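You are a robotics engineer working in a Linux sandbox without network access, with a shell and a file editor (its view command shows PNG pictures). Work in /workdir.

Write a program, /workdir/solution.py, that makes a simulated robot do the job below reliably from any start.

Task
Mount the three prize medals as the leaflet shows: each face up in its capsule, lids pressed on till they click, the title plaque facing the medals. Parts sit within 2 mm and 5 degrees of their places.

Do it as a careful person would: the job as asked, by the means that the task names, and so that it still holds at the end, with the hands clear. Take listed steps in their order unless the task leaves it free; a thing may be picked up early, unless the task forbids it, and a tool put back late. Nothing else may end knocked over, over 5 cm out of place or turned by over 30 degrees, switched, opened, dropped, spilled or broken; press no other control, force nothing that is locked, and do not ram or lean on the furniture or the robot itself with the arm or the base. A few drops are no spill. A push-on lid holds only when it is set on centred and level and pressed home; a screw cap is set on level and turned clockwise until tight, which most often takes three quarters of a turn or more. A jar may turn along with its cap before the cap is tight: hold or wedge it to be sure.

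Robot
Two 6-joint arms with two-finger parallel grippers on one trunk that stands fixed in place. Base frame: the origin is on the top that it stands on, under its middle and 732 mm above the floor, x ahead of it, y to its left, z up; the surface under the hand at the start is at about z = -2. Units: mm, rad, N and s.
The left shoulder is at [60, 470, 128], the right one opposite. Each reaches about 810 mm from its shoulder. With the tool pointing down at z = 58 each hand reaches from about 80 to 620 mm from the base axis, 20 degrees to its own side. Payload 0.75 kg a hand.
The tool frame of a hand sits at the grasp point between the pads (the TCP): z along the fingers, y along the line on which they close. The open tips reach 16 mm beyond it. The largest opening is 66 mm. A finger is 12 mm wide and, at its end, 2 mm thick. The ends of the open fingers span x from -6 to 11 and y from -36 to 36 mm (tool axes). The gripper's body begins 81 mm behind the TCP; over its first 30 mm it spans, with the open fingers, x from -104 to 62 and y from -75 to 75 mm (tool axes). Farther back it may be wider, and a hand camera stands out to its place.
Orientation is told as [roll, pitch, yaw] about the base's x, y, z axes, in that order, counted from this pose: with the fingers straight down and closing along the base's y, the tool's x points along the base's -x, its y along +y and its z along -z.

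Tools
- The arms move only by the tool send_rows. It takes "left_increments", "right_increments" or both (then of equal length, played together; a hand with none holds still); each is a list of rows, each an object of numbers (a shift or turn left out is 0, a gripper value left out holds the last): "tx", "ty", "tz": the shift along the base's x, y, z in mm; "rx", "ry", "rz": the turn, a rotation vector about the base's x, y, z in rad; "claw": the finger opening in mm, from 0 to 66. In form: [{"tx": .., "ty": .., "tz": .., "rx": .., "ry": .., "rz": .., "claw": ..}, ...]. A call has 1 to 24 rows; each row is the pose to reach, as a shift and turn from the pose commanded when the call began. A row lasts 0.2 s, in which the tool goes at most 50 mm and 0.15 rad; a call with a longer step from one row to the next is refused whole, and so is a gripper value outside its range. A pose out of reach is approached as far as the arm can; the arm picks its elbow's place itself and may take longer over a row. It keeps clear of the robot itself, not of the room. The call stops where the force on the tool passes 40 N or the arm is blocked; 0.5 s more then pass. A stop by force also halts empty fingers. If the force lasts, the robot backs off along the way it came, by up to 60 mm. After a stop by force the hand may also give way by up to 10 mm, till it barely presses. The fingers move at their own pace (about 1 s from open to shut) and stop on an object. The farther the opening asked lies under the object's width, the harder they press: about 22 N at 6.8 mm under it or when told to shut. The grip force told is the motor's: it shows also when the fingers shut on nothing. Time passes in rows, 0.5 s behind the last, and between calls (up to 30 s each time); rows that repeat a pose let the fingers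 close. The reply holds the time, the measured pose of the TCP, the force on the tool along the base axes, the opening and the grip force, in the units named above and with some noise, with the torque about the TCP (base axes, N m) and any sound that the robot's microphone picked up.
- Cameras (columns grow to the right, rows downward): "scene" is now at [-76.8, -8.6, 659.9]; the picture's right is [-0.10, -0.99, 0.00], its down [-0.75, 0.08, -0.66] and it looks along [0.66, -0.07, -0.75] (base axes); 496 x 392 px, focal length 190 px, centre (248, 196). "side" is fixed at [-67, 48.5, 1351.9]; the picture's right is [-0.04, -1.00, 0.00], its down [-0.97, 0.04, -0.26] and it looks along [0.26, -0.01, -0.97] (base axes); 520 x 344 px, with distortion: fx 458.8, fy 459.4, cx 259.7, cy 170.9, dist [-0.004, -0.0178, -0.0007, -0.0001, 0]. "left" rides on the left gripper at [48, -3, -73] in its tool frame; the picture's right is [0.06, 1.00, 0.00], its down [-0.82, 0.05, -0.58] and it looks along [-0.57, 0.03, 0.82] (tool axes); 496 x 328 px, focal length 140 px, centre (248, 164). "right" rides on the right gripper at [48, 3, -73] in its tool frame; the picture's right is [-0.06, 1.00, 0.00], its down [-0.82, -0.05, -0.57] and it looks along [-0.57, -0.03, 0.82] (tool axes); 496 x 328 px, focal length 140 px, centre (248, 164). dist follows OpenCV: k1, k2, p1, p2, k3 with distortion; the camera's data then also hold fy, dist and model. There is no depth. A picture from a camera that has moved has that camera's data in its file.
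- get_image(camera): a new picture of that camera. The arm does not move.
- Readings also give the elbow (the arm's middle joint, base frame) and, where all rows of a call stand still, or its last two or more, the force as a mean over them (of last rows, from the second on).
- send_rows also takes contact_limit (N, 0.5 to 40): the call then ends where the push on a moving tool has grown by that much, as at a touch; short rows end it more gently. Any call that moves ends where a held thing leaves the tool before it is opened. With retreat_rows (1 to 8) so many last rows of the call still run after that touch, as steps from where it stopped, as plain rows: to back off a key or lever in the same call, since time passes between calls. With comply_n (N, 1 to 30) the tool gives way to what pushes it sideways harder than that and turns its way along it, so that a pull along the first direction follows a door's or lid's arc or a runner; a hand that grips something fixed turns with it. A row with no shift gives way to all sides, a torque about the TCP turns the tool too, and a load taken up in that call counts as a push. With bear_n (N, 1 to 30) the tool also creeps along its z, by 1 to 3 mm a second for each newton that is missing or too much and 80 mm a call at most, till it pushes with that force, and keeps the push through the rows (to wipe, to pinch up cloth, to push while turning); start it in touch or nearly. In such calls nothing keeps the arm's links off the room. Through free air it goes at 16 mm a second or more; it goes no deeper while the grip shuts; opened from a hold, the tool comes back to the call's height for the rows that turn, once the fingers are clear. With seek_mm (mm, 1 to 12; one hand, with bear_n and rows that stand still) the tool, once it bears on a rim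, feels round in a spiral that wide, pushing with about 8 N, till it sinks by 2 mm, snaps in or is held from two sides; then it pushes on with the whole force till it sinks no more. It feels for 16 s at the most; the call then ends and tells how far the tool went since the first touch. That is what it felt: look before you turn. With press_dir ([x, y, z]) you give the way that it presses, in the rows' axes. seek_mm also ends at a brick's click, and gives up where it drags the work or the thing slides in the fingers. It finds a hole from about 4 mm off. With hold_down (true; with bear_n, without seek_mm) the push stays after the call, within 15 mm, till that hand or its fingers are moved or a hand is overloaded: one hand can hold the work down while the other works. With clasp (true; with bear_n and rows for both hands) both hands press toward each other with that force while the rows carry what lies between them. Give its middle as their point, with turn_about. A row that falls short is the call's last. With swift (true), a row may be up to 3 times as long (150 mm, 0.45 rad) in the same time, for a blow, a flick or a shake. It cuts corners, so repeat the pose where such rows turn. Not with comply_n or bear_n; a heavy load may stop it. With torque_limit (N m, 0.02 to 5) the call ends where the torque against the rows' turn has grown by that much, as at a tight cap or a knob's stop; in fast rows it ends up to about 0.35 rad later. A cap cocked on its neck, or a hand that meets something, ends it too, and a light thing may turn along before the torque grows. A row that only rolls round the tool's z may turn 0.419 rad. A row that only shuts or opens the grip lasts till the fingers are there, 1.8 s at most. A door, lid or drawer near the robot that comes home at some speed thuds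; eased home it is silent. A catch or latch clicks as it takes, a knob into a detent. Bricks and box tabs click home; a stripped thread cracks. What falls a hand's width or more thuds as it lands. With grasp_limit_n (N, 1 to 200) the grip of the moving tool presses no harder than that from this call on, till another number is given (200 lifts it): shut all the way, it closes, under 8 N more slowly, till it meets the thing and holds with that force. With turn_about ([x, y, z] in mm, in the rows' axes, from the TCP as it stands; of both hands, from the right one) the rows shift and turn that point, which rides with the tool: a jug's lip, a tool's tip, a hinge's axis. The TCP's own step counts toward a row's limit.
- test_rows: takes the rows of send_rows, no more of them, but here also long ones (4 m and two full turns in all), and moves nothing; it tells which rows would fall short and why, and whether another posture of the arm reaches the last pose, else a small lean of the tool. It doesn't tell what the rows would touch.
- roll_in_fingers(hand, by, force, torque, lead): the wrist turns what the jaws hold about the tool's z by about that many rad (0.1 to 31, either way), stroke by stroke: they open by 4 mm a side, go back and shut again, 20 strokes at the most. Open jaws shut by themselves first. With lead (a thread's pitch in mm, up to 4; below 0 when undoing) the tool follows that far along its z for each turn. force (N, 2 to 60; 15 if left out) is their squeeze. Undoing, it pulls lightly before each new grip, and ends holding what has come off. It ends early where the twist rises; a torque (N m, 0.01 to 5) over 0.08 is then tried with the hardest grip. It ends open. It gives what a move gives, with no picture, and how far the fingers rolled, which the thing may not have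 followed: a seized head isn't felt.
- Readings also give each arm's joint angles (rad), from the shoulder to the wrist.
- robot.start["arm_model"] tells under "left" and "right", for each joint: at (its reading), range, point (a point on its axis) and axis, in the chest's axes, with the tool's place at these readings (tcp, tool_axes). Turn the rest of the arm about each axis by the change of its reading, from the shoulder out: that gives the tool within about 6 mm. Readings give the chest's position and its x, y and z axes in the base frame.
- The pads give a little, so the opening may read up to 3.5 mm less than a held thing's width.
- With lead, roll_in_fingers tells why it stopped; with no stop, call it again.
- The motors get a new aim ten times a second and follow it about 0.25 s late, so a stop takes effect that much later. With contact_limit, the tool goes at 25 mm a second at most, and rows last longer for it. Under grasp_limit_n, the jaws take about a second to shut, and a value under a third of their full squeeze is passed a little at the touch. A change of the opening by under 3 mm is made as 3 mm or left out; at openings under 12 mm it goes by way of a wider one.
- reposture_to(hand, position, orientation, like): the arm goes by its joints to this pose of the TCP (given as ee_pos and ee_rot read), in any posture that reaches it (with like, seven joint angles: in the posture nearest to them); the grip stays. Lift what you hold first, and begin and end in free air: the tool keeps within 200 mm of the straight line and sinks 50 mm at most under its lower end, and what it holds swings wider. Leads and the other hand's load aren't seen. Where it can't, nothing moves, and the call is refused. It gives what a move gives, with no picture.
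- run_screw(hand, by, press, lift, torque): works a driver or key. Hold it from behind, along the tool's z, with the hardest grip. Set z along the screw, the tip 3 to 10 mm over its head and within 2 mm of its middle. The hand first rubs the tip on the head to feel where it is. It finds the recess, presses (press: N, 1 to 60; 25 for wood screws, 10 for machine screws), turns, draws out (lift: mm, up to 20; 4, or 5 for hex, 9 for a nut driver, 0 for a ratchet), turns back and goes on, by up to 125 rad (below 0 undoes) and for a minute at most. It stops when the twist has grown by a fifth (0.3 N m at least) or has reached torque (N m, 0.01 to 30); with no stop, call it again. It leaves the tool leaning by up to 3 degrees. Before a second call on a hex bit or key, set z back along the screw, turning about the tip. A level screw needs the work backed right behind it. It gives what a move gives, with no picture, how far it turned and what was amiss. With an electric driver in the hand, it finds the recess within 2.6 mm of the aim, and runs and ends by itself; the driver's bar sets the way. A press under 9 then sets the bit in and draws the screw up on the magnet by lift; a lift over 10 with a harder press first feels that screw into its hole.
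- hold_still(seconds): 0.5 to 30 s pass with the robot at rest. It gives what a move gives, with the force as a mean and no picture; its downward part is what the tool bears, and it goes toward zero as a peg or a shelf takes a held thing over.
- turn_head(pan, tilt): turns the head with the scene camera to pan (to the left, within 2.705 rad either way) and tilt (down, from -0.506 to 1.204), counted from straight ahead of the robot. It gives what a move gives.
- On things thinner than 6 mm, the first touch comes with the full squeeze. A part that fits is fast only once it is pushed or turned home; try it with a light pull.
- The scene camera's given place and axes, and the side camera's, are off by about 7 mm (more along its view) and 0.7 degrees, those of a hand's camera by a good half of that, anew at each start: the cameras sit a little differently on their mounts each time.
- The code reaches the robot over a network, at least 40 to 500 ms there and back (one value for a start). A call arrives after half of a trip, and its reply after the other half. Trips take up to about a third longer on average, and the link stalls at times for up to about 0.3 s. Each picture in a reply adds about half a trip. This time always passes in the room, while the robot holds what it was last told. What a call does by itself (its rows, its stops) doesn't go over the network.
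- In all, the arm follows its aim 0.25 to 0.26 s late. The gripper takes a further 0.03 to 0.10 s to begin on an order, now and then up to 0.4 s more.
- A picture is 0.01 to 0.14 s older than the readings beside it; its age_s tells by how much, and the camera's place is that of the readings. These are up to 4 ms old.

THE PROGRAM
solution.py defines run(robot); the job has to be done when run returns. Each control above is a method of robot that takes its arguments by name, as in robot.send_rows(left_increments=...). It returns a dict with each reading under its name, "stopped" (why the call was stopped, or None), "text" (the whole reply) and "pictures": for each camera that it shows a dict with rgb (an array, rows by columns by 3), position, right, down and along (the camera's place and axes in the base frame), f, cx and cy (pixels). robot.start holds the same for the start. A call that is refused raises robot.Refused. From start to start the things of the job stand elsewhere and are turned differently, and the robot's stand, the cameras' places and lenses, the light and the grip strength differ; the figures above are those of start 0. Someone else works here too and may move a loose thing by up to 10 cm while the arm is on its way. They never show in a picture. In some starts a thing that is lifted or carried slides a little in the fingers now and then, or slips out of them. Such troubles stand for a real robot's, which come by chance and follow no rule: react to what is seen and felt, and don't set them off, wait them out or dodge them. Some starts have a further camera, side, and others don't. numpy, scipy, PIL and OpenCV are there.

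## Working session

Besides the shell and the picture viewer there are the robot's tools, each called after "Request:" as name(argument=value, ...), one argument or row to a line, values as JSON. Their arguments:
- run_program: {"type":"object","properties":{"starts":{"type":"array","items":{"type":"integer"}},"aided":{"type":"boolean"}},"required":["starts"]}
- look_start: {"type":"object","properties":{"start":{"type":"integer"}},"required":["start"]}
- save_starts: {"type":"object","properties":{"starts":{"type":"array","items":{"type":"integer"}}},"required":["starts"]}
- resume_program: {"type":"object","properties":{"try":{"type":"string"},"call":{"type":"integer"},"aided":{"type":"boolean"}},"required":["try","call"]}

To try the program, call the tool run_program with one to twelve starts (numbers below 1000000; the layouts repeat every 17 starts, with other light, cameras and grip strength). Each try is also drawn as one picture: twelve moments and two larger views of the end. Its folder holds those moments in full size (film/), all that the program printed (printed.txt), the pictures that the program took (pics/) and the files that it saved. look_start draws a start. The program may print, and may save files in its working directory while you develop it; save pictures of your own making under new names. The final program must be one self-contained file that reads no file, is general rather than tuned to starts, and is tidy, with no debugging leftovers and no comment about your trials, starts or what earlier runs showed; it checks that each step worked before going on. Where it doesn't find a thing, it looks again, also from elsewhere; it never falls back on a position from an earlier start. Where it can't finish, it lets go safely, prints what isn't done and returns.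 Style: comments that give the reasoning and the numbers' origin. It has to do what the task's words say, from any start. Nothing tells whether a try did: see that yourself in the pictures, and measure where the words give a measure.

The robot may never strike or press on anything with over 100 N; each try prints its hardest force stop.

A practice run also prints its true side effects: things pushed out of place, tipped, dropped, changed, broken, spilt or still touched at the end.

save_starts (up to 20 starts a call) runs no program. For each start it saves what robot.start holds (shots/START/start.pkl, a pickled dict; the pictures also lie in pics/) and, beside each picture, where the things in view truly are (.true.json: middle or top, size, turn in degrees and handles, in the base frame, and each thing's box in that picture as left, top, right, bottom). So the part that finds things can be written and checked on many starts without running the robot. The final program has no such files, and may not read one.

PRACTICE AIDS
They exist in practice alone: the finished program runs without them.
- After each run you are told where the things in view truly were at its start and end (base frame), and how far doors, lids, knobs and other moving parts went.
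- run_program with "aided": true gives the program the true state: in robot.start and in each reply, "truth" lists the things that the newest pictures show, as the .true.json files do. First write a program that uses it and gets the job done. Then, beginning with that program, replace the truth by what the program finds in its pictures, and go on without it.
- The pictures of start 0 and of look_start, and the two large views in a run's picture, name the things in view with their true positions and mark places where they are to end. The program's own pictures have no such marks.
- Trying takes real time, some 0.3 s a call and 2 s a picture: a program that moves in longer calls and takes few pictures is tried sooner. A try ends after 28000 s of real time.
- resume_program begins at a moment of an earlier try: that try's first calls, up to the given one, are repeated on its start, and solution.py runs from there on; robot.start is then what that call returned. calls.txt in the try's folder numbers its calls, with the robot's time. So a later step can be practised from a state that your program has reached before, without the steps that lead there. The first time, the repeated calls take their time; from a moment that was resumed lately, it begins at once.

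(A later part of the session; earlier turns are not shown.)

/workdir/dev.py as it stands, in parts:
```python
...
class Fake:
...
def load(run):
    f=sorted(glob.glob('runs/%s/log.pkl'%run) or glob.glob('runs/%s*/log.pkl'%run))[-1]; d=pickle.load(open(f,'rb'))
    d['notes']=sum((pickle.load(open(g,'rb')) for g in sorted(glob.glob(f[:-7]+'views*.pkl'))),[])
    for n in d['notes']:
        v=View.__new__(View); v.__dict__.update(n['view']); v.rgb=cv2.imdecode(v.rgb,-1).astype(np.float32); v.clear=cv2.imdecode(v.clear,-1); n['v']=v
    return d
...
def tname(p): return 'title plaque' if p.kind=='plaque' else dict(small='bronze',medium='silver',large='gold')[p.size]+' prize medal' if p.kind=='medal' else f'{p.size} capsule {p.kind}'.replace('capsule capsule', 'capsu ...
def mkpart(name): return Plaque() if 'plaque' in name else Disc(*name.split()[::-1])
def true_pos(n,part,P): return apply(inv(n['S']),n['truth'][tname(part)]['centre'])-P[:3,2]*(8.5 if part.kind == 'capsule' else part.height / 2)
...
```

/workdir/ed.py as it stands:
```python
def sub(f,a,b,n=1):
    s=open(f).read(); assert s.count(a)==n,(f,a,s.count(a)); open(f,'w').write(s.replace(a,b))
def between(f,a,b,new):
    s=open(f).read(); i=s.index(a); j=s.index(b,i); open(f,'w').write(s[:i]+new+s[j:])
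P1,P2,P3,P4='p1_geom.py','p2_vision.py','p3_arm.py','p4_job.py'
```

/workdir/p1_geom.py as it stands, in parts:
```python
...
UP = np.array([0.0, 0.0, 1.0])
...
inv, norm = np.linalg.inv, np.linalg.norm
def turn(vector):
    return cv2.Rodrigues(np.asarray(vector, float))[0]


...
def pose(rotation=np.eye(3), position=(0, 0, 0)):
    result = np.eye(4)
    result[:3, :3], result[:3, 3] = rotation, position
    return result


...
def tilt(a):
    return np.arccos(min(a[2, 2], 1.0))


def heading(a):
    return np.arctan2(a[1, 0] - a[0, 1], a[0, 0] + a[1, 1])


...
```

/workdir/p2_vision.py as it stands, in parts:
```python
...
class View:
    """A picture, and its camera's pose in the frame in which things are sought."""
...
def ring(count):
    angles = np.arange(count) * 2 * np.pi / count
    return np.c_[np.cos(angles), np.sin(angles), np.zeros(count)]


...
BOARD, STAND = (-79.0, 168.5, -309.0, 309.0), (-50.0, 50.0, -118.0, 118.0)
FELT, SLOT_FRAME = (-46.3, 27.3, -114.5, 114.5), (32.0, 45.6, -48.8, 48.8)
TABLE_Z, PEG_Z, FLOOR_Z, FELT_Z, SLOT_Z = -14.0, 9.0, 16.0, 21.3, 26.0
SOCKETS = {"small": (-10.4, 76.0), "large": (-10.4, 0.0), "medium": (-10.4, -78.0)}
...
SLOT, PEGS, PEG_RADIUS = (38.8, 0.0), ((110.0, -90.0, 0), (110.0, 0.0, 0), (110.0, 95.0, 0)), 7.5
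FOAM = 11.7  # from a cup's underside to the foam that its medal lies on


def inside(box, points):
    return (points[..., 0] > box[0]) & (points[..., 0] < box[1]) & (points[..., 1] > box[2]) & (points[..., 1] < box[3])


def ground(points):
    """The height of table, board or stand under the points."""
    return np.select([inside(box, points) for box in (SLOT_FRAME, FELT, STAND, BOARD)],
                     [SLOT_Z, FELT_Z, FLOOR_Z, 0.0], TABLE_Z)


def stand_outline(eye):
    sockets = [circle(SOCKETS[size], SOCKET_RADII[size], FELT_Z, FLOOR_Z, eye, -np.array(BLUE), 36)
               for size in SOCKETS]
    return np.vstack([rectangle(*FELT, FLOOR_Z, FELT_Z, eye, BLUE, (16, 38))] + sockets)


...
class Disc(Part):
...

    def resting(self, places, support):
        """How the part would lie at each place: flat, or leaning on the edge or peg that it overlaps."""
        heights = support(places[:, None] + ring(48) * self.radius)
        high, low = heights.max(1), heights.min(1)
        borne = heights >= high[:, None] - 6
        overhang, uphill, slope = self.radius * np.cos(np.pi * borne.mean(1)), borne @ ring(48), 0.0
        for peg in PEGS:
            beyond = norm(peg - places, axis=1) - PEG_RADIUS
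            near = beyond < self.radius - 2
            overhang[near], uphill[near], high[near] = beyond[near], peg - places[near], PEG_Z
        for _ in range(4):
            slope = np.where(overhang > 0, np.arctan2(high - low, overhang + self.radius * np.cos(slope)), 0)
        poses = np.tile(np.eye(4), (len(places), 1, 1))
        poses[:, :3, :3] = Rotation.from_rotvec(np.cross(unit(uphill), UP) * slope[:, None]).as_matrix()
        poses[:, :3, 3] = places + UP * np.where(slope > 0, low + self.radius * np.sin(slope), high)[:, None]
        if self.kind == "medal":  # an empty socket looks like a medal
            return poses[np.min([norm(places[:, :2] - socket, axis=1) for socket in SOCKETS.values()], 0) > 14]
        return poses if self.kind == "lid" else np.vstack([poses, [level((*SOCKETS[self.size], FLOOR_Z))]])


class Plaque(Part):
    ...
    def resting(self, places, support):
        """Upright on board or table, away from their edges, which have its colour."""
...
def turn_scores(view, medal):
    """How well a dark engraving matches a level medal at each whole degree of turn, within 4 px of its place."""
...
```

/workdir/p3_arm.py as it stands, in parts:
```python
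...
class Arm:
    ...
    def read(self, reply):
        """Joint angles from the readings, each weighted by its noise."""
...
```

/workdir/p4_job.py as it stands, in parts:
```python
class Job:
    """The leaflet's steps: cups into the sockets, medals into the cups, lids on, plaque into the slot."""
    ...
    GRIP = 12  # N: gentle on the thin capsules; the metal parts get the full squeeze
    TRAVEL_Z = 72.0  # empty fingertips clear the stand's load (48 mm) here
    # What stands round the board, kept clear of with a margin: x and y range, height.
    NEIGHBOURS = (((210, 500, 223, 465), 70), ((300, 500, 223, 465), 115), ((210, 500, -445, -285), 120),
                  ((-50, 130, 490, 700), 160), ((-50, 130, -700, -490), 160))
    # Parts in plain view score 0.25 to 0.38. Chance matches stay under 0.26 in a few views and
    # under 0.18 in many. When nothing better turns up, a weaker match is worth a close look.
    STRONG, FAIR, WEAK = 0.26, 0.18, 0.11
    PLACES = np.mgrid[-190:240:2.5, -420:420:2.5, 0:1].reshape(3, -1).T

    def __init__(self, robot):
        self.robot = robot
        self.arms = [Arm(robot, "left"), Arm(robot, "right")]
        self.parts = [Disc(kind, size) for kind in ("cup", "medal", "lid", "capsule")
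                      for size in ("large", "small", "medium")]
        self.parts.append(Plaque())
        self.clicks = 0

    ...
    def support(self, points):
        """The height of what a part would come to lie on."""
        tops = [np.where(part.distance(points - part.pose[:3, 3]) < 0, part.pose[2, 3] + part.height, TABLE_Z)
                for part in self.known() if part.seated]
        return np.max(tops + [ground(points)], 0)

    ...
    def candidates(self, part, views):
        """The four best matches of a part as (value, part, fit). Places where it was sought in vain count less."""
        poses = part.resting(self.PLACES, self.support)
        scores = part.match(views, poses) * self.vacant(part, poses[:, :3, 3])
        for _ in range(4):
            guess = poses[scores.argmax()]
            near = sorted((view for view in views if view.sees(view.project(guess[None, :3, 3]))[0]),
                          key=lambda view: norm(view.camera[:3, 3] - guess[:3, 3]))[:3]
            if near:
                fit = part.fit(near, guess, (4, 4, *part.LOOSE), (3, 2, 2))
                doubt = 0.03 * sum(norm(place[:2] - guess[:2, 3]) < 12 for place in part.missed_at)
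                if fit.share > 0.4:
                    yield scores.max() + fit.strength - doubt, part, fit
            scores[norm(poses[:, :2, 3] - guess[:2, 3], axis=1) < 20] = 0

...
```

View /workdir/v/a.png

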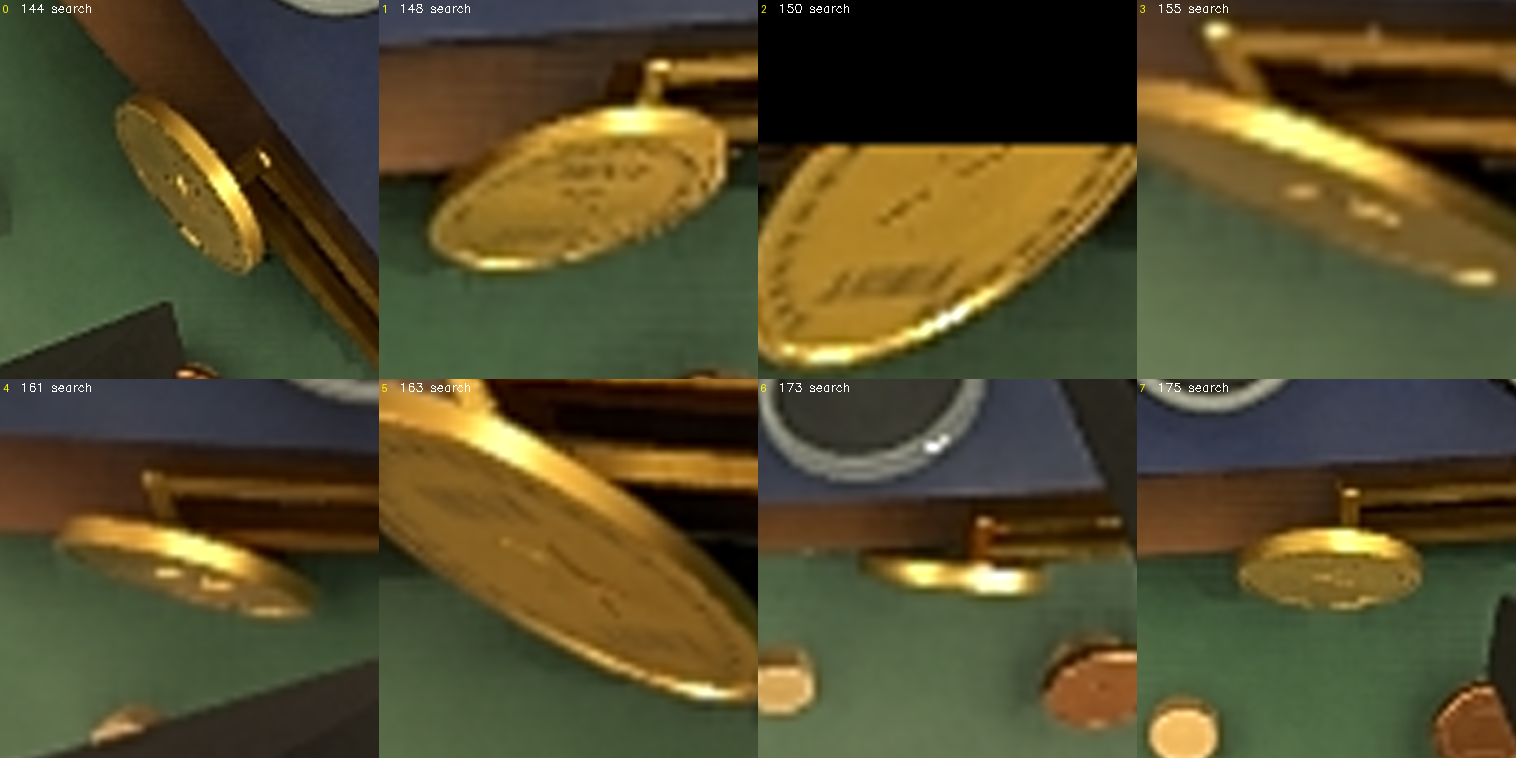

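View /workdir/v/b.png

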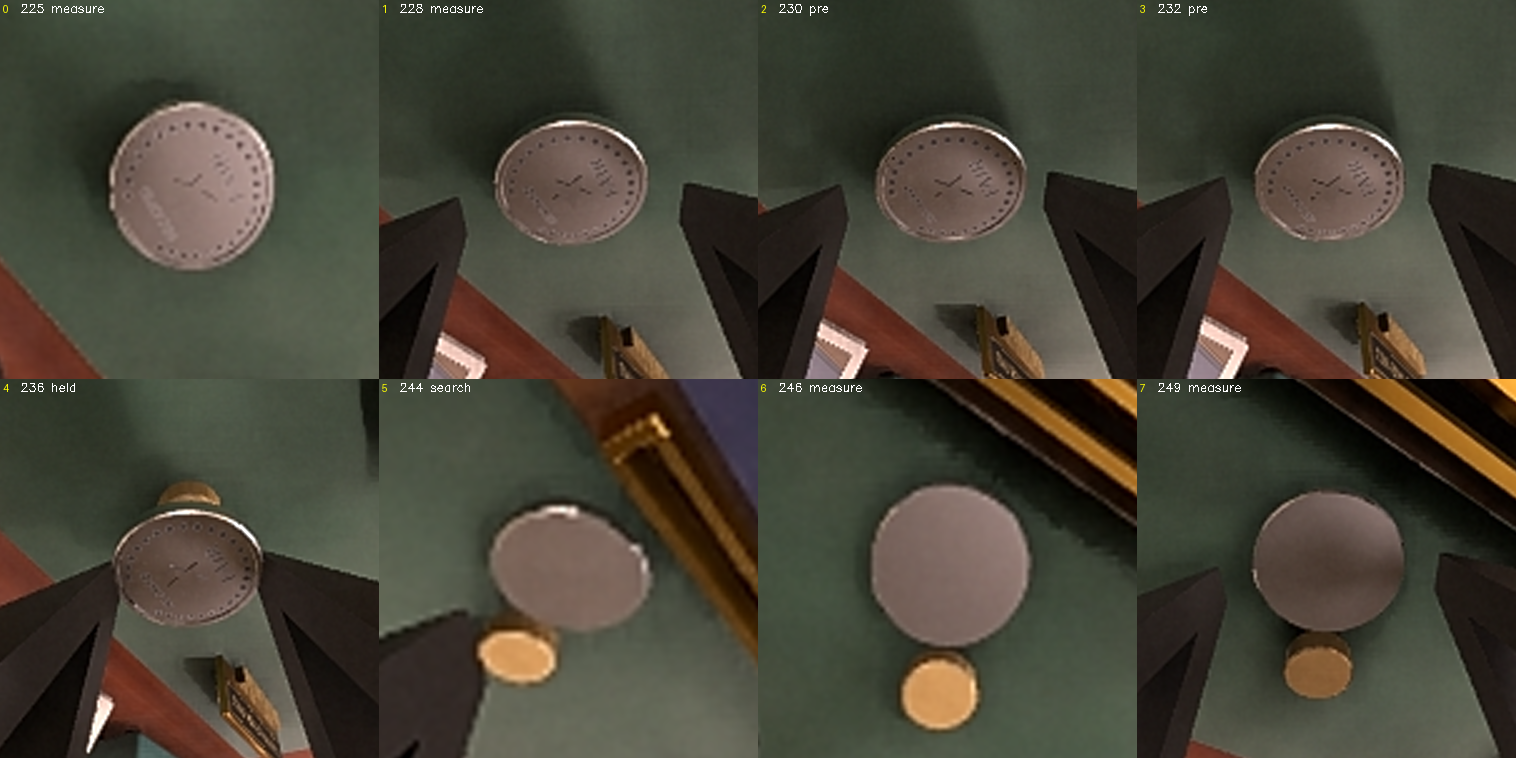

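```bash
cd /workdir && for f in runs/02[2-7]*/notes.txt; do grep -B1 -A3 "TROUBLE.*\(left the tool\|not in the fingers\)" <(grep -vE "free fit|hover|!! send" $f) | awk -v r=${f:5:13} '/TROUBLE/{printf "\n%s %s %s %s %s %s [after %s]", r,$1,$3,$4,$6,$7,prev} /found/{sub(/.*TRUE/,""); gsub(/ +/," "); printf " -> %s",$0} {prev=$2}'; done | cut -c1-150; echo; cat p3_arm.py
```

```text
022_start6/no 117 large medal arm stopped: [after held]
023_start103/ 298 large lid arm stopped: [after touch] -> 350 HOPELESS large lid Hopeless('it is not to be found')
023_start103/ 480 title plaque arm stopped: [after grip] ->  [133.1 216.9 0.4] t0 y0
023_start106/ 159 small medal arm stopped: [after held] ->  [20.4 59. 21.9] t0 y11
023_start107/ 37 large cup arm stopped: [after held] ->  [-15.6 34.3 21.9] t0
023_start109/ 36 large cup arm stopped: [after grip] ->  [-66.4 269.2 -0.1] t0
023_start111/ 272 medium medal arm stopped: [after grip] ->  [95.1 97.2 6.1] t21 y-8
024_start113/ 263 large lid arm stopped: [after held] ->  [ -85.6 -212.3 -2.7] t24
024_start114/ 649 title plaque does not [after ]
024_start114/ 650 title plaque arm stopped: [after TROUBLE] -> 749 HOPELESS title plaque Hopeless('it is not to be found')
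024_start116/ 194 small medal arm stopped: [after held]
024_start116/ 437 title plaque arm stopped: [after grip] ->  [132.5 216.2 -0.6] t0 y0
024_start120/ 397 title plaque arm stopped: [after held] ->  [118.4 169.4 0.4] t0 y1
024_start120/ 459 title plaque arm stopped: [after held]
024_start121/ 147 large medal arm stopped: [after held]
025_start128/ 114 medium cup arm stopped: [after held] ->  [-122.4 0.2 -14.1] t0
025_start130/ 175 small medal arm stopped: [after grip] ->  [122.5 -3.8 7.2] t27 y-33
026_start139/ 73 small cup is not [after grip] ->  [196.5 229.6 -14.1] t0
026_start139/ 117 large medal is not [after grip] ->  [130.4 -97.8 6. ] t15 y50
026_start141/ 35 large cup arm stopped: [after grip] ->  [-35.1 217.3 -0.1] t0
026_start144/ 70 small cup arm stopped: [after held] ->  [ 3.8 138.6 -0.1] t0
027_start146/ 150 small medal arm stopped: [after held] ->  [97.8 8.8 6.1] t25 y5
027_start150/ 37 large cup arm stopped: [after held] ->  [-3. 88. 21.9] t0
027_start150/ 237 medium medal arm stopped: [after held] ->  [ 81.6 -13.5 -0.1] t180 y-1
027_start153/ 137 large medal arm stopped: [after held] -> 233 HOPELESS large medal Hopeless('it is not to be found')
027_start153/ 429 title plaque arm stopped: [after grip] ->  [133.5 216.3 0.4] t0 y0
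027_start155/ 216 medium medal arm stopped: [after held] ->  [ 15. -55.1 28. ] t21 y7



TIPS = np.array([3.3, 0.0, 15.5])  # the point between the fingers' ends, in the tool's frame


def hand(point, yaw, lean=0.0):
    """The tool's pose with its tips at a point; with a positive lean it points ahead."""
    return pose(turn(yaw * UP) @ turn((0, -lean, 0)) @ DOWN, point) @ pose(position=-TIPS)


class Trouble(Exception):
    """A step did not work out."""


class Hopeless(Exception):
    """Trying again will not help."""


class Arm:
    """One arm with its camera. All poses are true ones, in the stand's frame.

    The readings are off by degrees, so a Kalman filter learns the errors from the
    pictures. Its state: six joint offsets, the camera's seat on the hand (6), the
    base against the board (4), the board against the stand (3), and each joint's
    play, which is new after every move.
    """

    SIGMA = np.array([0.012, 0.015, 0.015, 0.05, 0.05, 0.06] + [4, 4, 8] + [0.007] * 3 + [10, 10, 10, 0.02]
                     + [0.7, 0.7, 0.003] + [0.0007, 0.001, 0.001, 0.002, 0.004, 0.002])
    # Measured on the arm: a joint stops short of its command by BAND (rad), shoulder
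    # and elbow give way by SAG (rad per mm of lever to the wrist), and each joint is
    # a spring of STIFFNESS (N mm per rad).
    BAND = np.array([4.3, 10.5, 7.5, 2.2, 1.7, 4]) * 1e-3
    SAG = np.array([0, 41e-6, 35e-6, 0, 0, 0])
    STIFFNESS = np.array([43, 170, 150, 10, 37, 10]) * 1e3

    def __init__(self, robot, side):
        self.robot, self.side, self.sign = robot, side, 1 if side == "left" else -1
        self.model = Kinematics(robot.start, side)
        self.clicks = 0
        self.read(robot.start)
        self.nominal_mount = inv(self.model.forward(self.q)) @ View(robot.start["pictures"][side]).camera
        self.base, self.state, self.covariance = np.eye(4), np.zeros(25), np.diag(self.SIGMA ** 2)
        self.command, self.trim, self.parked = None, np.zeros(6), False
        rest = pose(DOWN, (290, self.sign * 430, 240))
        self.rest = self.model.inverse(rest, self.model.posture(rest))
        self.part, self.held, self.grip_yaw = None, None, 0.0

    def read(self, reply):
        """Joint angles from the readings, each weighted by its noise."""
        self.width, self.squeeze = reply[self.side + "_gripper_width"], reply[self.side + "_finger_force"]
        self.force = np.array(reply[self.side + "_force"])
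        self.clicks += "snap" in str(reply.get("heard"))
        q = np.array(reply[self.side + "_joint angles"])[Kinematics.JOINTS]
        rotation = Rotation.from_euler("xyz", reply[self.side + "_ee_rot"]).as_matrix() @ DOWN
        tool, jacobian = self.model.jacobian(q)
        weights = np.repeat([1 / 0.1, 1 / 0.003], 3)
        error = gap(tool, pose(rotation, reply[self.side + "_ee_pos"])) * weights
        self.q = q + np.linalg.lstsq(np.vstack([jacobian * weights[:, None], np.eye(6) / 0.001]),
                                     np.r_[error, np.zeros(6)], rcond=None)[0]

    def board(self, state):
        return level((state[16], state[17], 0), state[18])

    def frame(self, state):
        return self.board(state) @ level(state[12:15], state[15]) @ self.base

    def mount(self, state):
        return self.nominal_mount @ nudge(state[6:12])

    def tool(self, q=None, state=None):
        q, state = self.q if q is None else q, self.state if state is None else state
        return self.frame(state) @ self.model.forward(q + state[:6] + state[19:])

    def tips_z(self):
        """The height of the fingertips' lowest corner."""
        return apply(self.tool(), [(x, 0, TIPS[2]) for x in (-1.0, 7.5)])[:, 2].min()

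    def bearing(self, point):
        """The direction from the shoulder to a point."""
        way = point - apply(self.frame(self.state), self.model.points[0])
        return np.arctan2(way[1], way[0])

    def joints(self, target, near=None):
        """The joint readings at which the tool truly has this pose."""
        target = inv(self.frame(self.state)) @ target
        q = self.model.inverse(target, self.model.posture(target) if near is None else near)
        if q is not None:
            q = q - self.state[:6] - self.state[19:]
        if q is None or (q < self.model.limits[:, 0] + 0.04).any() or (q > self.model.limits[:, 1] - 0.04).any():
            raise Trouble("out of reach")
        return q

    def picture(self):
        view = View(self.robot.get_image(camera=self.side)["pictures"][self.side])
        view.q, view.width = self.model.inverse(view.camera @ inv(self.nominal_mount), self.q), self.width
        if view.q is None:
            view.q = self.q
        return view

    def fit_mount(self, views):
        """Find the camera's seat from the outline of the open fingers."""
        rows, view = finger_outline(views[0].width), views[0]
        darkness = np.mean([np.log(view.rgb + 10) @ np.float32(DARK) for view in views], 0)
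        points = apply(inv(self.nominal_mount), rows[:, :3])
        along = unit(view.pixels(apply(inv(self.nominal_mount), rows[:, :3] + rows[:, 3:6])) - view.pixels(points))
        inward = along[:, ::-1] * (1, -1)
        shifts = np.mgrid[-10:10.1:0.75, -10:10.1:0.75, -21:21.1:1.5].reshape(3, -1).T
        pixels = view.pixels(points - shifts[:, None])
        contrast = view.sample(pixels + inward, darkness) - view.sample(pixels - inward, darkness)
        start = np.zeros(25)
        start[6:9] = shifts[np.clip(contrast, -0.1, 0.3).mean(1).argmax()]
        terms = [(view, lambda eye: rows, lambda x: inv(self.mount(x))) for view in views]
        fit = Fit(terms, np.diag(self.SIGMA ** 2), (3, 2, 2), start)
        note(self.side, 'mount', fit.share, fit.x[6:9])  #D
        if fit.share < 0.45:
            raise Trouble("the fingers do not show")
        self.state, self.covariance = fit.x, fit.covariance

    def locate(self, view, covered=()):
        """Correct the filter by the edges of stand and board, and give the view its true pose."""
        self.state[19:], self.covariance[19:], self.covariance[:, 19:] = 0, 0, 0
        self.covariance[19:, 19:] = np.diag(self.SIGMA[19:] ** 2)
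        self.covariance[:6, :6] += np.eye(6) * 0.0004 ** 2
        mount = self.mount(self.state)
        for side in (1, -1):
            finger = view.pixels(apply(inv(mount), [(x, side * (view.width / 2 + y), z) for x, y, z in
                                                    ((8.5, 0, 15.5), (-1.5, 0, 15.5), (-20, 4, -35))]))
            edge = view.centre[0] + side * 300
            view.hide(np.vstack([finger, (edge, finger[0, 1] + 20), (edge, 400), (finger[2, 0], 400)]), 2)
        view.camera, unhidden = self.tool(view.q) @ mount, view.clear.copy()
        for points in covered:
            view.hide(view.project(points), 2)

        def stand(x):
            return inv(self.tool(view.q, self.state + x) @ self.mount(self.state + x))

        terms = [(view, crisp_outline, stand), (view, board_outline, lambda x: stand(x) @ self.board(self.state + x))]
        fit, least = Fit(terms, self.covariance, (8, 4, 2, 2)), 0.5
        if self.covariance[5, 5] > 0.03 ** 2:  # nothing is learnt yet: the edges may lie 50 px off
            least = 0.6
            for start in np.random.default_rng(0).multivariate_normal(np.zeros(25), self.covariance, 150):
                if fit.share < 0.72 or fit.hits < 100:
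                    fit = max(fit, Fit(terms, self.covariance, (24, 16, 8, 4, 2, 2), start), key=lambda fit: fit.hits)
        view.located = fit.hits > 25 and fit.share > least
        view.info = [(int(g.sum()), len(g)) for g in fit.good]  #D
        if view.located:
            self.state, self.covariance = self.state + fit.x, fit.covariance
        view.tool, view.clear = self.tool(view.q), unhidden
        view.camera = view.tool @ self.mount(self.state)

    def allow_shift(self):
        """Stand and board are loose: after a touch, let the filter find them anew."""
        for index, sigma in ((12, 0.3), (13, 0.3), (15, 0.001), (16, 1.0), (17, 1.0), (18, 0.008)):
            self.covariance[index, index] += sigma ** 2

    def sag(self, q):
        _, points, axes = self.model.chain(q)
        return self.SAG * (np.cross(points[4] - points, -UP) * axes).sum(1)

    def sync(self, q):
        """Rows count from the last command, which no reading tells. This sets it outright."""
        command = q - self.sag(q)
        target = self.model.forward(command)
        self.read(self.robot.reposture_to(
            hand=self.side, position=target[:3, 3].tolist(), like=np.insert(command, 2, 0).tolist(),
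            orientation=Rotation.from_matrix(target[:3, :3] @ DOWN).as_euler("xyz").tolist()))
        self.command = command

    def rows(self, commands, **more):
        origin = self.model.forward(self.command)
        rows = [dict(zip(("tx", "ty", "tz", "rx", "ry", "rz"), gap(origin, self.model.forward(q)).tolist()), **more)
                for q in commands]
        return {self.side + "_increments": rows}

    def keeps_clear(self, target):
        """Near its shoulder the hand may meet the robot's own body. The robot is asked, with 10 mm to spare."""
        way = (target[:3, 3] - apply(self.frame(self.state), self.model.points[0])) * (1, 1, 0)
        if norm(way) > 260:
            return True
        commands = [self.joints(shifted(target, z * UP - 10 * unit(way))) for z in (70, 0)]
        return "short" not in self.robot.test_rows(**self.rows(commands))["text"]

    def send(self, commands, claw=None, **options):
        """Play joint commands as rows, with more between them where a step is too long for one row."""
        path = []
        for a, b in zip([self.command] + commands, commands):
            way = gap(self.model.forward(a), self.model.forward(b))
            path += list(np.linspace(a, b, int(max(norm(way[:3]) / 45, norm(way[3:]) / 0.14)) + 2)[1:])
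        fingers = {} if claw is None else {"claw": float(claw)}
        for first in range(0, len(path), 24):
            commands = path[first:first + 24]
            reply = self.robot.send_rows(**self.rows(commands, **fingers), **options)
            self.read(reply)
            self.command, self.parked = commands[-1], False
            if reply["stopped"] or "out of reach" in reply["text"]:
                self.command = None
                raise Trouble(f"the arm stopped: {reply['stopped'] or 'out of reach'}")

    def leg(self, q, target, speed):
        """Postures from q to a pose, easing in and out: on the straight line, or by the joints where it fails."""
        start, path = self.tool(q), [q]
        way = gap(start, target)
        count = int(1.3 * max(norm(way[:3]), 290 * norm(way[3:])) / speed) + 2
        shares = np.arange(1, count + 1) / count
        shares -= 0.3 * np.sin(2 * np.pi * shares) / (2 * np.pi)
        try:
            for step in shares[:, None] * way:
                path.append(self.joints(pose(turn(step[3:]) @ start[:3, :3], start[:3, 3] + step[:3]), path[-1]))
            return path[1:]
        except Trouble:
            return list(q + shares[:, None] * (self.joints(target) - q))

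    def move(self, *targets, claw=None, speed=32.0):
        """Go through the poses, with sag and friction offset."""
        path = [self.q]
        for target in targets:
            path += self.leg(path[-1], target, speed)
        commands = [q - self.sag(q) + np.clip((q - before) / 1e-3, -1, 1) * self.BAND
                    for before, q in zip(path, path[1:])]
        self.send(commands + commands[-1:], claw)
        if norm(gap(self.tool(), targets[-1])[:3]) > 15:
            self.command = None
            raise Trouble("the arm fell short")

    def settle(self, target, rise, gain):
        """Come down on a pose the same way each time, so that friction repeats and can be trimmed."""
        q = self.joints(target, self.q)
        up = self.joints(shifted(target, rise * UP), q) - q
        aside = np.array([0.006, 0, 0, 0.008, 0, 0.012])  # joints that a descent leaves still come from one side
        band, end = np.where(aside > 0, 1, -np.sign(up)) * self.BAND, q - self.sag(q) + self.trim
        top = end + up - band
        self.send([top, top - aside, top - aside, top + 2 * band * (aside > 0)]
                  + [end + up * left + band for left in (0.75, 0.5, 0.25, 0, 0, 0)])
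        self.miss = q - self.q  #D
        self.trim = np.clip(self.trim + gain * (q - self.q), -0.02, 0.02)

    def sink_line(self, point):
        """How a point on the hand moves for each mm that the shoulder lowers it."""
        _, points, axes = self.model.chain(self.q)
        frame = self.frame(self.state)
        way = np.cross(frame[:3, :3] @ axes[1], point - apply(frame, points[1]))
        return way / -way[2]

    def sink(self, depth):
        """Lower the tool by the shoulder alone, so that the other joints stay where they stuck."""
        step = np.eye(6)[1] * depth / -self.model.jacobian(self.q)[1][2, 1]
        count = int(abs(depth) / 2.5) + 1
        self.send([self.command + step * min(k / count, 1) for k in range(1, count + 2)])

    def slide(self, shift, twist=0.0):
        """Move the tips sideways and turn them about the vertical by the wrist alone, which keeps their height."""
        tool, jacobian = self.model.jacobian(self.q)
        jacobian[:3] += np.cross(jacobian[3:].T, tool[:3, :3] @ TIPS).T
        step = np.linalg.solve(jacobian[[0, 1, 5], 3:], np.r_[(shift @ self.frame(self.state)[:3, :3])[:2], twist])
        step = np.r_[0, 0, 0, step + np.clip(step / 0.004, -1, 1) * self.BAND[3:]]
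        self.send([self.command + step * share for share in (0.5, 1, 1)])

    def push(self, q, force):
        """Bear straight down from the posture q. A command that merely lay deeper would also push sideways."""
        give = -force * self.model.jacobian(q)[1][2] / self.STIFFNESS
        command = q - self.sag(q) + give + np.clip(give / 0.02, -1, 1) * self.BAND
        self.send([(self.command + command) / 2, command, command])

    def grip(self, claw, force=200, ease=0.0):
        """Move the fingers with the joints unloaded; a joint on the verge of sliding would jump."""
        rest = self.q - self.sag(self.q) - ease * self.BAND * np.eye(6)[1]
        self.send([rest] * 2)
        self.send([rest], claw, grasp_limit_n=force)

    def rise(self, height, speed=15.0):
        """Up till the tips are at least this high: straight, or by the shoulder alone if the arm is stretched."""
        lift = height - apply(self.tool(), TIPS)[2]
        if lift > 4 and self.q[2] < 0.65:
            self.sink(-lift)
        elif lift > 4:
            self.move(shifted(self.tool(), lift * UP), speed=speed)

    def park(self):
        if not self.parked:
            self.rise(70)
            self.move(self.tool(self.rest), claw=66)
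            self.parked = True

    def regain(self):
        """A stop resets the commands of both arms. Take command again.

        The arm that was stopped first rises, and before that lets go of what it is not meant to lift.
        """
        if self.command is None:
            rows = [{"claw": 66}] * (not self.part and self.squeeze > 2 and self.width > 20)
            rows += [{"tz": z} for z in (8, 16, 24, 32)]
            self.read(self.robot.send_rows(**{self.side + "_increments": rows}))
        self.sync(self.q)
```

```bash
cd /workdir && cat rec.py mk.sh; cat t_run.py | head -30; sed -n 50,122p p1_geom.py; python3 -c "
import pickle;s=pickle.load(open('shots/0/start.pkl','rb'));print([j['range'] for j in s['arm_model']['left']['joints']])"
```

```text
import pickle, traceback, time
NOTES = []
class Rec:
    def __init__(s, robot):
        s._r = robot; s.start = robot.start; s.Refused = robot.Refused; s.calls = []; s.truth = {}; s.tn = {}; s.S = None; s.job = None
        s._t(robot.start)
    def _t(s, r):
        for t in r.get('truth') or []: s.truth[t['name']] = t; s.tn[t['name']] = len(s.calls)
    def __getattr__(s, n):
        def f(**k):
            r = getattr(s._r, n)(**k); s.calls.append((n, k, {a: b for a, b in r.items() if a != 'pictures'})); s._t(r)
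            if r.get('heard') or r.get('stopped'): note('   !!', n, r.get('heard'), r.get('stopped'))
            if 'out of reach' in r.get('text', '') and n != 'test_rows': note('   !!', [l[:200] for l in r['text'].split('\n') if 'out of reach' in l])
            return r
        return f
REC = [None]
def note(*a):
    np.set_printoptions(precision=1, suppress=True, linewidth=250)
    with open('notes.txt', 'a') as f: print(len(REC[0].calls), *['%.2f' % x if isinstance(x, float) else x for x in a], file=f)
def keep(tag, view, *sets, **k):
    d = dict(view.__dict__, rgb=cv2.imencode('.png', view.rgb.astype(np.uint8))[1], clear=cv2.imencode('.png', view.clear)[1])
    R = REC[0]; J = R.job
    NOTES.append(dict(tag=tag, n=len(R.calls), view=d, sets=[view.project(s) for s in sets], truth=dict(R.truth), S=R.S,
                      poses={p.name: p.pose for p in J.parts}, held=[(a.part.name, a.held.copy(), a.grip_yaw) for a in J.arms if a.part], **k))
def rim(part, placed, view):
    return apply(placed, part.outline(apply(inv(placed), view.camera[:3, 3]))[:, :3])
def tname(p):
    return 'title plaque' if p.kind == 'plaque' else dict(small='bronze', medium='silver', large='gold')[p.size] + ' prize medal' if p.kind == 'medal' else f'{p.size} capsule {p.kind}'.replace('capsule capsule', 'capsule cup')
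def versus(job, part, placed=None):
    R = REC[0]; T = R.truth; placed = part.pose if placed is None else placed
    out = ['at', placed[:3, 3], 't%.1f' % (tilt(placed) * 57.3)]
    if R.S is None and all(k + ' prize medal' in T for k in ('gold', 'silver', 'bronze')):
        m = np.array([T[k + ' prize medal']['centre'] for k in ('gold', 'silver', 'bronze')]); d = m[1] - m[0]
        Q = turn([0, 0, (np.arctan2(d[1], d[0]) - np.pi / 2 + np.radians(T['gold prize medal']['yaw'] + 90)) / 2]); R.S = pose(Q, m.mean(0) - Q @ [110, 5 / 3, 11.4]); R.yaw0 = T['gold prize medal']['yaw']
    t = T.get(tname(part))
    if t and R.S is not None:
        out += ['TRUE' if R.tn[tname(part)] == len(R.calls) else 'old', apply(inv(R.S), t['centre']) - placed[:3, 2] * (8.5 if part.kind == 'capsule' else part.height / 2), 't%d' % t['tilt']] + (['y%d' % (t['yaw'] - R.yaw0)] if part.kind in ('medal', 'plaque') else [])
    return out
_run = run
def run(robot):
    REC[0] = R = Rec(robot); t0 = time.time()
    try: _run(R)
    except Exception: note(traceback.format_exc()); print(traceback.format_exc()[-600:])
    note('END real', time.time() - t0, 'cpu', time.process_time())
    pickle.dump(dict(start=robot.start, calls=R.calls), open('log.pkl', 'wb'))
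    for i in range(0, len(NOTES), 60): pickle.dump(NOTES[i:i + 60], open('views%02d.pkl' % (i // 60), 'wb'))
cat p1_geom.py p2_vision.py p3_arm.py p4_job.py "$@" rec.py > solution.py
import pickle
def run(robot):
    LOG=[]
    for side,sg in(('right',-1),('left',1)):
        a=Arm(robot,side)
        for r,ang in ((530,1.1),(400,.8),(230,.6)):
            T=pose(turn([0,0,-sg*ang])@DOWN,[60+r*np.cos(ang),sg*(470-r*np.sin(ang)),110])
            qt=a.model.inverse(T,a.q); a.sync(qt-a.sag(qt))
            for mode in range(3):
                off=np.zeros(6)
                up=a.model.inverse(shifted(T,[0,0,8]),qt)-qt
                d=-np.sign(up); d[[0,3,5]]=1
                back=-d*np.maximum(abs(up),[.008,.012,.012,.012,.015,.015]) if mode else up-np.array([.008,0,0,.012,0,.015])
                for it in range(5):
                    end=qt-a.sag(qt)+off
                    n=(3,3,1)[mode]
                    rows=[end+back-d*a.BAND]*2+[end+back*f+d*a.BAND for f in 1-np.arange(1,n+1)/n]+[end+d*a.BAND]*2
                    a.send(rows); e=gap(T,a.model.forward(a.q)); q1=a.q
                    e2=None
                    if it==4:
                        a.send([end+d*a.BAND*[0,.5,0,0,0,0]]*2); e2=gap(T,a.model.forward(a.q))
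                        a.send([end+np.array([0,a.BAND[1]+f*6/r,0,0,0,0]) for f in(.33,.66,1,1)]); e2=(e2,gap(T,a.model.forward(a.q)))
                    LOG.append((side,r,ang*-sg,mode,it,e,q1-qt,e2)); off+=(qt-q1)*(1 if it<1 else .7)
        a.sync(a.model.inverse(pose(DOWN,[290,sg*430,240]),a.q))
    pickle.dump(LOG,open('log.pkl','wb'))

def apply(a, points):
    return np.asarray(points, float) @ a[:3, :3].T + a[:3, 3]


def unit(vector):
    return vector / (norm(vector, axis=-1, keepdims=True) + 1e-12)


def wrap(angle):
    return (angle + np.pi) % (2 * np.pi) - np.pi


def tilt(a):
    return np.arccos(min(a[2, 2], 1.0))


def heading(a):
    return np.arctan2(a[1, 0] - a[0, 1], a[0, 0] + a[1, 1])


def level(position, yaw=0.0):
    return pose(turn(yaw * UP), position)


class Kinematics:
    """The arm's joint model as robot.start gives it (its third joint is a dummy)."""

    JOINTS = [0, 1, 3, 4, 5, 6]

    def __init__(self, start, side):
        model, chest = start["arm_model"][side], np.array(start["chest position"])
        self.zero = np.array(model["at"])[self.JOINTS]
        self.limits = np.array(model["range"])[self.JOINTS]
        self.points = np.array(model["point"])[self.JOINTS] + chest
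        self.axes = unit(np.array(model["axis"])[self.JOINTS])
        self.tool = pose(turn(turn_vector(np.array(model["tool_axes"]).T)), model["tcp"] + chest)

    def chain(self, q):
        """The tool's pose, and a point on each joint's axis and its direction."""
        link, points, axes = np.eye(4), [], []
        for point, axis, angle in zip(self.points, self.axes, q - self.zero):
            points.append(apply(link, point))
            axes.append(link[:3, :3] @ axis)
            rotation = turn(axis * angle)
            link = link @ pose(rotation, point - rotation @ point)
        return link @ self.tool, np.array(points), np.array(axes)

    def forward(self, q):
        return self.chain(q)[0]

    def jacobian(self, q):
        tool, points, axes = self.chain(q)
        return tool, np.vstack([np.cross(axes, tool[:3, 3] - points).T, axes.T])

    def posture(self, target):
        """Rough joint angles for a pose with the tool about down: elbow up, wrist unflipped."""
        way = target[:3, 3] - self.points[0]
        swing = np.arctan2(way[1], way[0])
        twist = wrap(heading(target @ pose(DOWN)) - swing)
        return np.array([swing * np.sign(self.axes[0, 2]), 0.3, 1.8, 0, 1.0, twist * np.sign(self.axes[5, 2])])

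    def inverse(self, target, q):
        """Joint angles near q for a pose, or None where there are none."""
        for _ in range(40):
            tool, jacobian = self.jacobian(q)
            step = np.linalg.lstsq(jacobian, gap(tool, target), rcond=None)[0]
            q = q + step * min(1.0, 0.3 / (abs(step).max() + 1e-12))
            if abs(step).max() < 1e-6:
                return q
        return None

Traceback (most recent call last):
  File "<string>", line 2, in <module>
    import pickle;s=pickle.load(open('shots/0/start.pkl','rb'));print([j['range'] for j in s['arm_model']['left']['joints']])
                                                                                           ~~~~~~~~~~~~~~~~~~~~~~^^^^^^^^^^
KeyError: 'joints'
```

```bash
cd /workdir && mkdir -p old/v8 && cp p?_*.py old/v8/ && cat > e.py <<'E'
from ed import *
between(P2,'    """The height of table, board or stand under','def stand_outline','''    """The height of table, board, peg or stand under the points."""
    pegs = [norm((points - peg)[..., :2], axis=-1) < PEG_RADIUS for peg in PEGS]
    return np.select(pegs + [inside(box, points) for box in (SLOT_FRAME, FELT, STAND, BOARD)],
                     [PEG_Z] * 3 + [SLOT_Z, FELT_Z, FLOOR_Z, 0.0], TABLE_Z)


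''')
sub(P2,"FOAM = 11.7  # from a cup's underside to the foam that its medal lies on\n","""FOAM = 11.7  # from a cup's underside to the foam that its medal lies on
PITCH = 2.5
PLACES = np.mgrid[-190:240:PITCH, -420:420:PITCH, 0:1][..., 0].transpose(1, 2, 0)  # where parts are sought
""")
between(P2,'    def resting(self, places, support):\n        """How the part would lie','        if self.kind == "medal":  # an empty','''    def resting(self, support):
        """How the part would lie at each place: flat, or with the lean that lets its middle down the farthest."""
        heights, places = support(PLACES).astype(np.float32), PLACES.astype(np.float32)
        cells = np.mgrid[-12:13, -12:13, 0:1][..., 0].transpose(1, 2, 0) * PITCH
        leans = np.array([np.eye(3)] + [turn(axis * slope) for slope in np.arange(0.1, 1.25, 0.07) for axis in ring(12)])
        lowest, best = np.full(heights.shape, np.inf), np.zeros(heights.shape, int)
        for index, normal in enumerate(leans[:, :, 2]):
            gradient = np.float32(-normal / normal[2])
            footprint = np.uint8(np.hypot(norm(cells, axis=2), cells @ gradient) < self.radius)
            middle = cv2.dilate(heights - places @ gradient, footprint) + places @ gradient
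            lower = middle < lowest - 0.1
            lowest[lower], best[lower] = middle[lower], index
        poses = np.tile(np.eye(4), (best.size, 1, 1))
        poses[:, :3, :3], poses[:, :3, 3] = leans[best.ravel()], (PLACES + lowest[..., None] * UP).reshape(-1, 3)
''')
sub(P2,"norm(places[:, :2] - socket, axis=1)","norm(poses[:, :2, 3] - socket, axis=1)")
sub(P2,'''    def resting(self, places, support):
        """Upright on board or table, away from their edges, which have its colour."""
''','''    def resting(self, support):
        """Upright on board or table, away from their edges, which have its colour."""
        places = PLACES.reshape(-1, 3)
''')
sub(P4,"    PLACES = np.mgrid[-190:240:2.5, -420:420:2.5, 0:1].reshape(3, -1).T\n","")
sub(P4,"part.resting(self.PLACES, self.support)","part.resting(self.support)")
E
python3 e.py; cat > t9.py <<'E'
# offline: all searches after slips/moves
exec(open('dev.py').read())
import re,time
if sys.argv[1]=='old':
    for f in ('p2_vision.py','p4_job.py'): exec(open('old/v8/'+f).read())
for f in sorted(sum((glob.glob('runs/%s*/notes.txt'%a) for a in sys.argv[2:]),[])):
    r=f.split('/')[1]; ev=re.findall(r'^(\d+) TROUBLE (\w+ \w+) .*(?:left the tool|not in the fingers|not where it was)',open(f).read(),re.M)
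    if not ev: continue
    d=load(r)
    for k,name in ev:
        N=[]; 
        for n in d['notes']:
            if n['n']>int(k):
                if n['tag']!='search': break
                N.append(n)
        if not N: continue
        J=Job(Fake(d['start']))
        for p in J.parts:
            p.pose=N[0]['poses'][p.name]
        for p in J.parts:
            p.seated=p.pose is not None and p.kind!='plaque' and norm(p.pose[:2,3]-SOCKETS[p.size])<4
        P=[p for p in J.parts if p.name==name][0]; P.pose=None; t0=time.time(); out=[]
        for M in [N[:1]]+[N[:4]]*(len(N)>1)+[N[:7]]*(len(N)>4)+[N]*(len(N)>7):
            C=sorted(J.candidates(P,[n['v'] for n in M]),key=lambda c:-c[0])[:2]
            out.append('%d: '%len(M)+' '.join('%.2f/%.2f/%.0fmm t%d'%(v,f.share,norm(f.pose[:3,3]-true_pos(N[-1],P,f.pose)),tilt(f.pose)*57.3) for v,p,f in C))
        print(r[9:],name,'t%d'%N[-1]['truth'][tname(P)]['tilt'],' | '.join(out),'%.0fs'%(time.time()-t0),flush=True)
E
(python3 t9.py old 023 024 025 026 027 > o1.txt 2>&1 &) ; python3 t9.py new 023 024 025 026 027; echo; cat o1.txt | grep -v " t0 "
```

```text
102 large cup t0 1: 0.38/1.00/1mm t0 0.10/0.53/141mm t3 0s
103 large lid t0 1: 0.10/0.49/76mm t13 | 4: 0.09/0.40/75mm t11 | 7:  | 19:  3s
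103 title plaque t0 1: 0.27/0.60/2mm t0 | 4: 0.33/1.00/1mm t0 | 7: 0.33/1.00/1mm t0 2s
106 small medal t0 1: 0.24/0.81/1mm t2 0.17/0.47/101mm t7 | 4: 0.25/0.81/0mm t1 0.13/0.41/170mm t12 | 7: 0.27/0.88/1mm t1 1s
108 small cup t0 1: 0.37/0.99/2mm t1 0.12/0.62/158mm t6 0s
109 large cup t0 1: 0.38/0.96/0mm t1 0.11/0.46/249mm t7 0s
111 medium medal t21 1: 0.34/1.00/1mm t19 0s
113 medium cup t0 1: 0.37/0.96/1mm t0 0.12/0.42/132mm t22 0s
113 large lid t24 1: 0.37/1.00/1mm t23 0.19/0.63/220mm t4 0s
114 medium cup t0 1: 0.37/1.00/2mm t2 0.37/0.96/118mm t1 0s
114 title plaque t32 1: 0.10/0.58/52mm t0 | 4:  | 7:  | 38:  5s
115 small cup t0 1: 0.37/0.98/2mm t0 0.11/0.53/182mm t26 0s
116 title plaque t0 1: 0.24/0.60/3mm t0 | 4: 0.26/0.85/3mm t0 | 7: 0.26/0.85/3mm t0 2s
119 medium cup t0 1: 0.38/1.00/1mm t1 0.09/0.43/139mm t30 0s
120 title plaque t0 1:  0s
122 small cup t0 1: 0.38/0.99/1mm t0 0.16/0.67/277mm t0 0s
125 large lid t0 1: 0.21/0.74/1mm t1 0.09/0.72/315mm t4 | 4: 0.28/0.82/1mm t0 0.11/0.41/354mm t4 1s
128 medium cup t0 1: 0.34/0.98/1mm t1 0.20/0.82/130mm t10 0s
130 small medal t27 1: 0.34/0.94/3mm t26 0s
130 large lid t0 1: 0.36/0.94/2mm t2 0.10/0.45/123mm t21 0s
133 large cup t0 1: 0.37/0.98/1mm t1 0s
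139 small cup t0 1: 0.38/1.00/3mm t1 0s
139 large medal t15 1: 0.35/0.94/3mm t15 0s
140 medium cup t0 1: 0.35/0.93/1mm t1 0s
141 large cup t0 1: 0.38/1.00/2mm t0 0.09/0.45/209mm t4 0s
144 small cup t0 1: 0.38/1.00/2mm t1 0.21/0.79/178mm t35 0s
144 small cup t0 1: 0.39/0.99/1mm t0 0.34/0.95/122mm t8 0s
145 large lid t0 1: 0.13/0.66/366mm t4 | 4: 0.35/0.95/1mm t1 1s
139 medium cup t0 1: 0.38/0.99/1mm t0 0.16/0.58/165mm t1 0s
146 small medal t25 1: 0.32/0.83/1mm t26 0s
148 large lid t0 1: 0.32/0.95/1mm t1 0.15/0.55/218mm t1 0s
150 large cup t0 1: 0.39/1.00/1mm t1 0s
150 medium medal t180 1: 0.30/0.90/1mm t0 0.14/0.42/96mm t1 0s
153 large medal t50 1:  | 4: 0.23/0.80/1mm t43 | 7: 0.23/0.80/1mm t43 | 38: 0.21/0.77/1mm t43 4s
153 title plaque t0 1: 0.31/0.85/2mm t0 0s
155 medium medal t21 1: 0.21/0.85/2mm t19 | 4: 0.16/0.69/1mm t19 | 7: 0.20/0.76/1mm t19 1s
156 large lid t0 1: 0.34/0.85/2mm t9 0s

111 medium medal t21 1: 0.34/1.00/1mm t20 1s
113 large lid t24 1: 0.37/1.00/1mm t24 0s
130 small medal t27 1: 0.34/0.92/2mm t26 0.17/0.44/103mm t64 0s
139 large medal t15 1: 0.35/0.94/3mm t15 0.14/0.43/96mm t62 0s
146 small medal t25 1: 0.31/0.83/1mm t25 0.20/0.61/60mm t70 0s
153 large medal t50 1: 0.20/0.81/3mm t42 0.11/0.44/29mm t55 | 4:  | 7:  | 38:  4s
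```

```bash
cd /workdir && cat > x4.py <<'E'
exec(open('dev.py').read())
R=[]
for f in sorted(glob.glob('runs/02[3-7]*/log.pkl')):
    r=f.split('/')[1]; d=load(r)
    for n in d['notes']:
        if n['tag']=='measure' and 'medal' in n['name']:
            v=n['v']; v.rgb=v.rgb.astype(np.uint8); t=n['truth'][tname(mkpart(n['name']))]
            R.append((r,n['n'],n['name'],n['fit'],t['tilt'],t['yaw']+90-heading(n['S'])*57.3,dict(v.__dict__,rgb=cv2.imencode('.png',v.rgb)[1],clear=cv2.imencode('.png',v.clear)[1])))
for k in range(4): pickle.dump(R[k::4],open('faces%d.pkl'%k,'wb'))
E
python3 x4.py; cat > x5.py <<'E'
exec(open('dev.py').read())
import functools; engraving=functools.lru_cache(engraving)
R=sorted(sum((pickle.load(open('faces%d.pkl'%k,'rb')) for k in range(4)),[]),key=lambda r:r[:2]); O=[]
for r,n,name,fit,t,y,d in R:
    v=View.__new__(View); v.__dict__.update(d); v.rgb=cv2.imdecode(v.rgb,-1).astype(np.float32); v.clear=cv2.imdecode(v.clear,-1)
    P=mkpart(name); P.pose=fit; s=turn_scores(v,P)
    O.append((r[9:],n,name[:3],t,round(s.max(),2),int((s.argmax()-y+180)%360-180),round(v.camera[2,3]-fit[2,3])))
import collections
G=collections.defaultdict(list)
for o in O: G[o[0],o[2],o[3]].append(o[4:6])
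L=sorted(G.items(),key=lambda g:max(a for a,b in g[1]))
for k,v in L[:25]: print(k,[(float(a),b) for a,b in v])
print(len(L),np.percentile([max(a for a,b in v) for k,v in L],[10,50,90]), collections.Counter(max(v)[1] for k,v in L))
E
python3 x5.py
```

```text
('125', 'med', 0) [(0.12999999523162842, -100), (0.14000000059604645, -3)]
('105', 'sma', 0) [(0.12999999523162842, -92), (0.15000000596046448, -107)]
('107', 'sma', 0) [(0.12999999523162842, -103), (0.15000000596046448, -81)]
('108', 'sma', 0) [(0.15000000596046448, 76), (0.1599999964237213, -87)]
('113', 'sma', 0) [(0.1599999964237213, 97), (0.15000000596046448, 113)]
('114', 'sma', 0) [(0.14000000059604645, -72), (0.1599999964237213, -78)]
('124', 'sma', 0) [(0.15000000596046448, 116), (0.1599999964237213, 102)]
('124', 'med', 0) [(0.1599999964237213, 102), (0.15000000596046448, 104)]
('130', 'sma', 27) [(0.1599999964237213, 59), (0.11999999731779099, 26)]
('138', 'sma', 0) [(0.1599999964237213, -99), (0.15000000596046448, -21)]
('150', 'med', 180) [(0.1599999964237213, -164), (0.12999999523162842, -29)]
('103', 'sma', 0) [(0.15000000596046448, 105), (0.17000000178813934, 104)]
('104', 'sma', 0) [(0.1599999964237213, -115), (0.17000000178813934, 76)]
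('111', 'sma', 0) [(0.14000000059604645, -107), (0.17000000178813934, 91)]
('118', 'sma', 0) [(0.14000000059604645, -119), (0.17000000178813934, -61)]
('121', 'sma', 0) [(0.17000000178813934, -97), (0.17000000178813934, -103)]
('134', 'sma', 0) [(0.14000000059604645, 113), (0.17000000178813934, 105)]
('147', 'sma', 0) [(0.1599999964237213, -70), (0.17000000178813934, 33)]
('149', 'sma', 0) [(0.12999999523162842, -94), (0.17000000178813934, -89)]
('154', 'sma', 0) [(0.17000000178813934, -98), (0.17000000178813934, -77)]
('155', 'med', 0) [(0.14000000059604645, -70), (0.17000000178813934, 10)]
('157', 'lar', 0) [(0.15000000596046448, 100), (0.17000000178813934, -70)]
('101', 'sma', 0) [(0.17000000178813934, -80), (0.18000000715255737, -102)]
('107', 'med', 0) [(0.18000000715255737, 82), (0.1599999964237213, 2)]
('109', 'sma', 0) [(0.15000000596046448, -127), (0.18000000715255737, 74)]
180 [0.17 0.24 0.39] Counter({-101: 11, 0: 9, -71: 7, -107: 6, 24: 6, -103: 5, -72: 5, 72: 5, -3: 4, -70: 4, 108: 4, 107: 4, 23: 4, -78: 3, 104: 3, -92: 3, -95: 3, 97: 2, 102: 2, -99: 2, 105: 2, -77: 2, -102: 2, 82: 2, -1: 2, -100: 2, 77: 2, 99: 2, -82: 2, 114: 2, 95: 2, -73: 2, -108: 2, 36: 2, -47: 2, 22: 2, -35: 2, 35: 2, -81: 1, -87: 1, 59: 1, -164: 1, 76: 1, 91: 1, -61: 1, -97: 1, 33: 1, -89: 1, 10: 1, 74: 1, 115: 1, -109: 1, 42: 1, -2: 1, 101: 1, -128: 1, 71: 1, -106: 1, 110: 1, -69: 1, 106: 1, -133: 1, -135: 1, -113: 1, -80: 1, -177: 1, -126: 1, -96: 1, 53: 1, -84: 1, -12: 1, 96: 1, -74: 1, 83: 1, -119: 1, -85: 1, 70: 1, -83: 1, 34: 1, 81: 1, 84: 1, -98: 1, -58: 1, -48: 1, 48: 1, -23: 1, 73: 1, -24: 1, 2: 1, -34: 1})
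```

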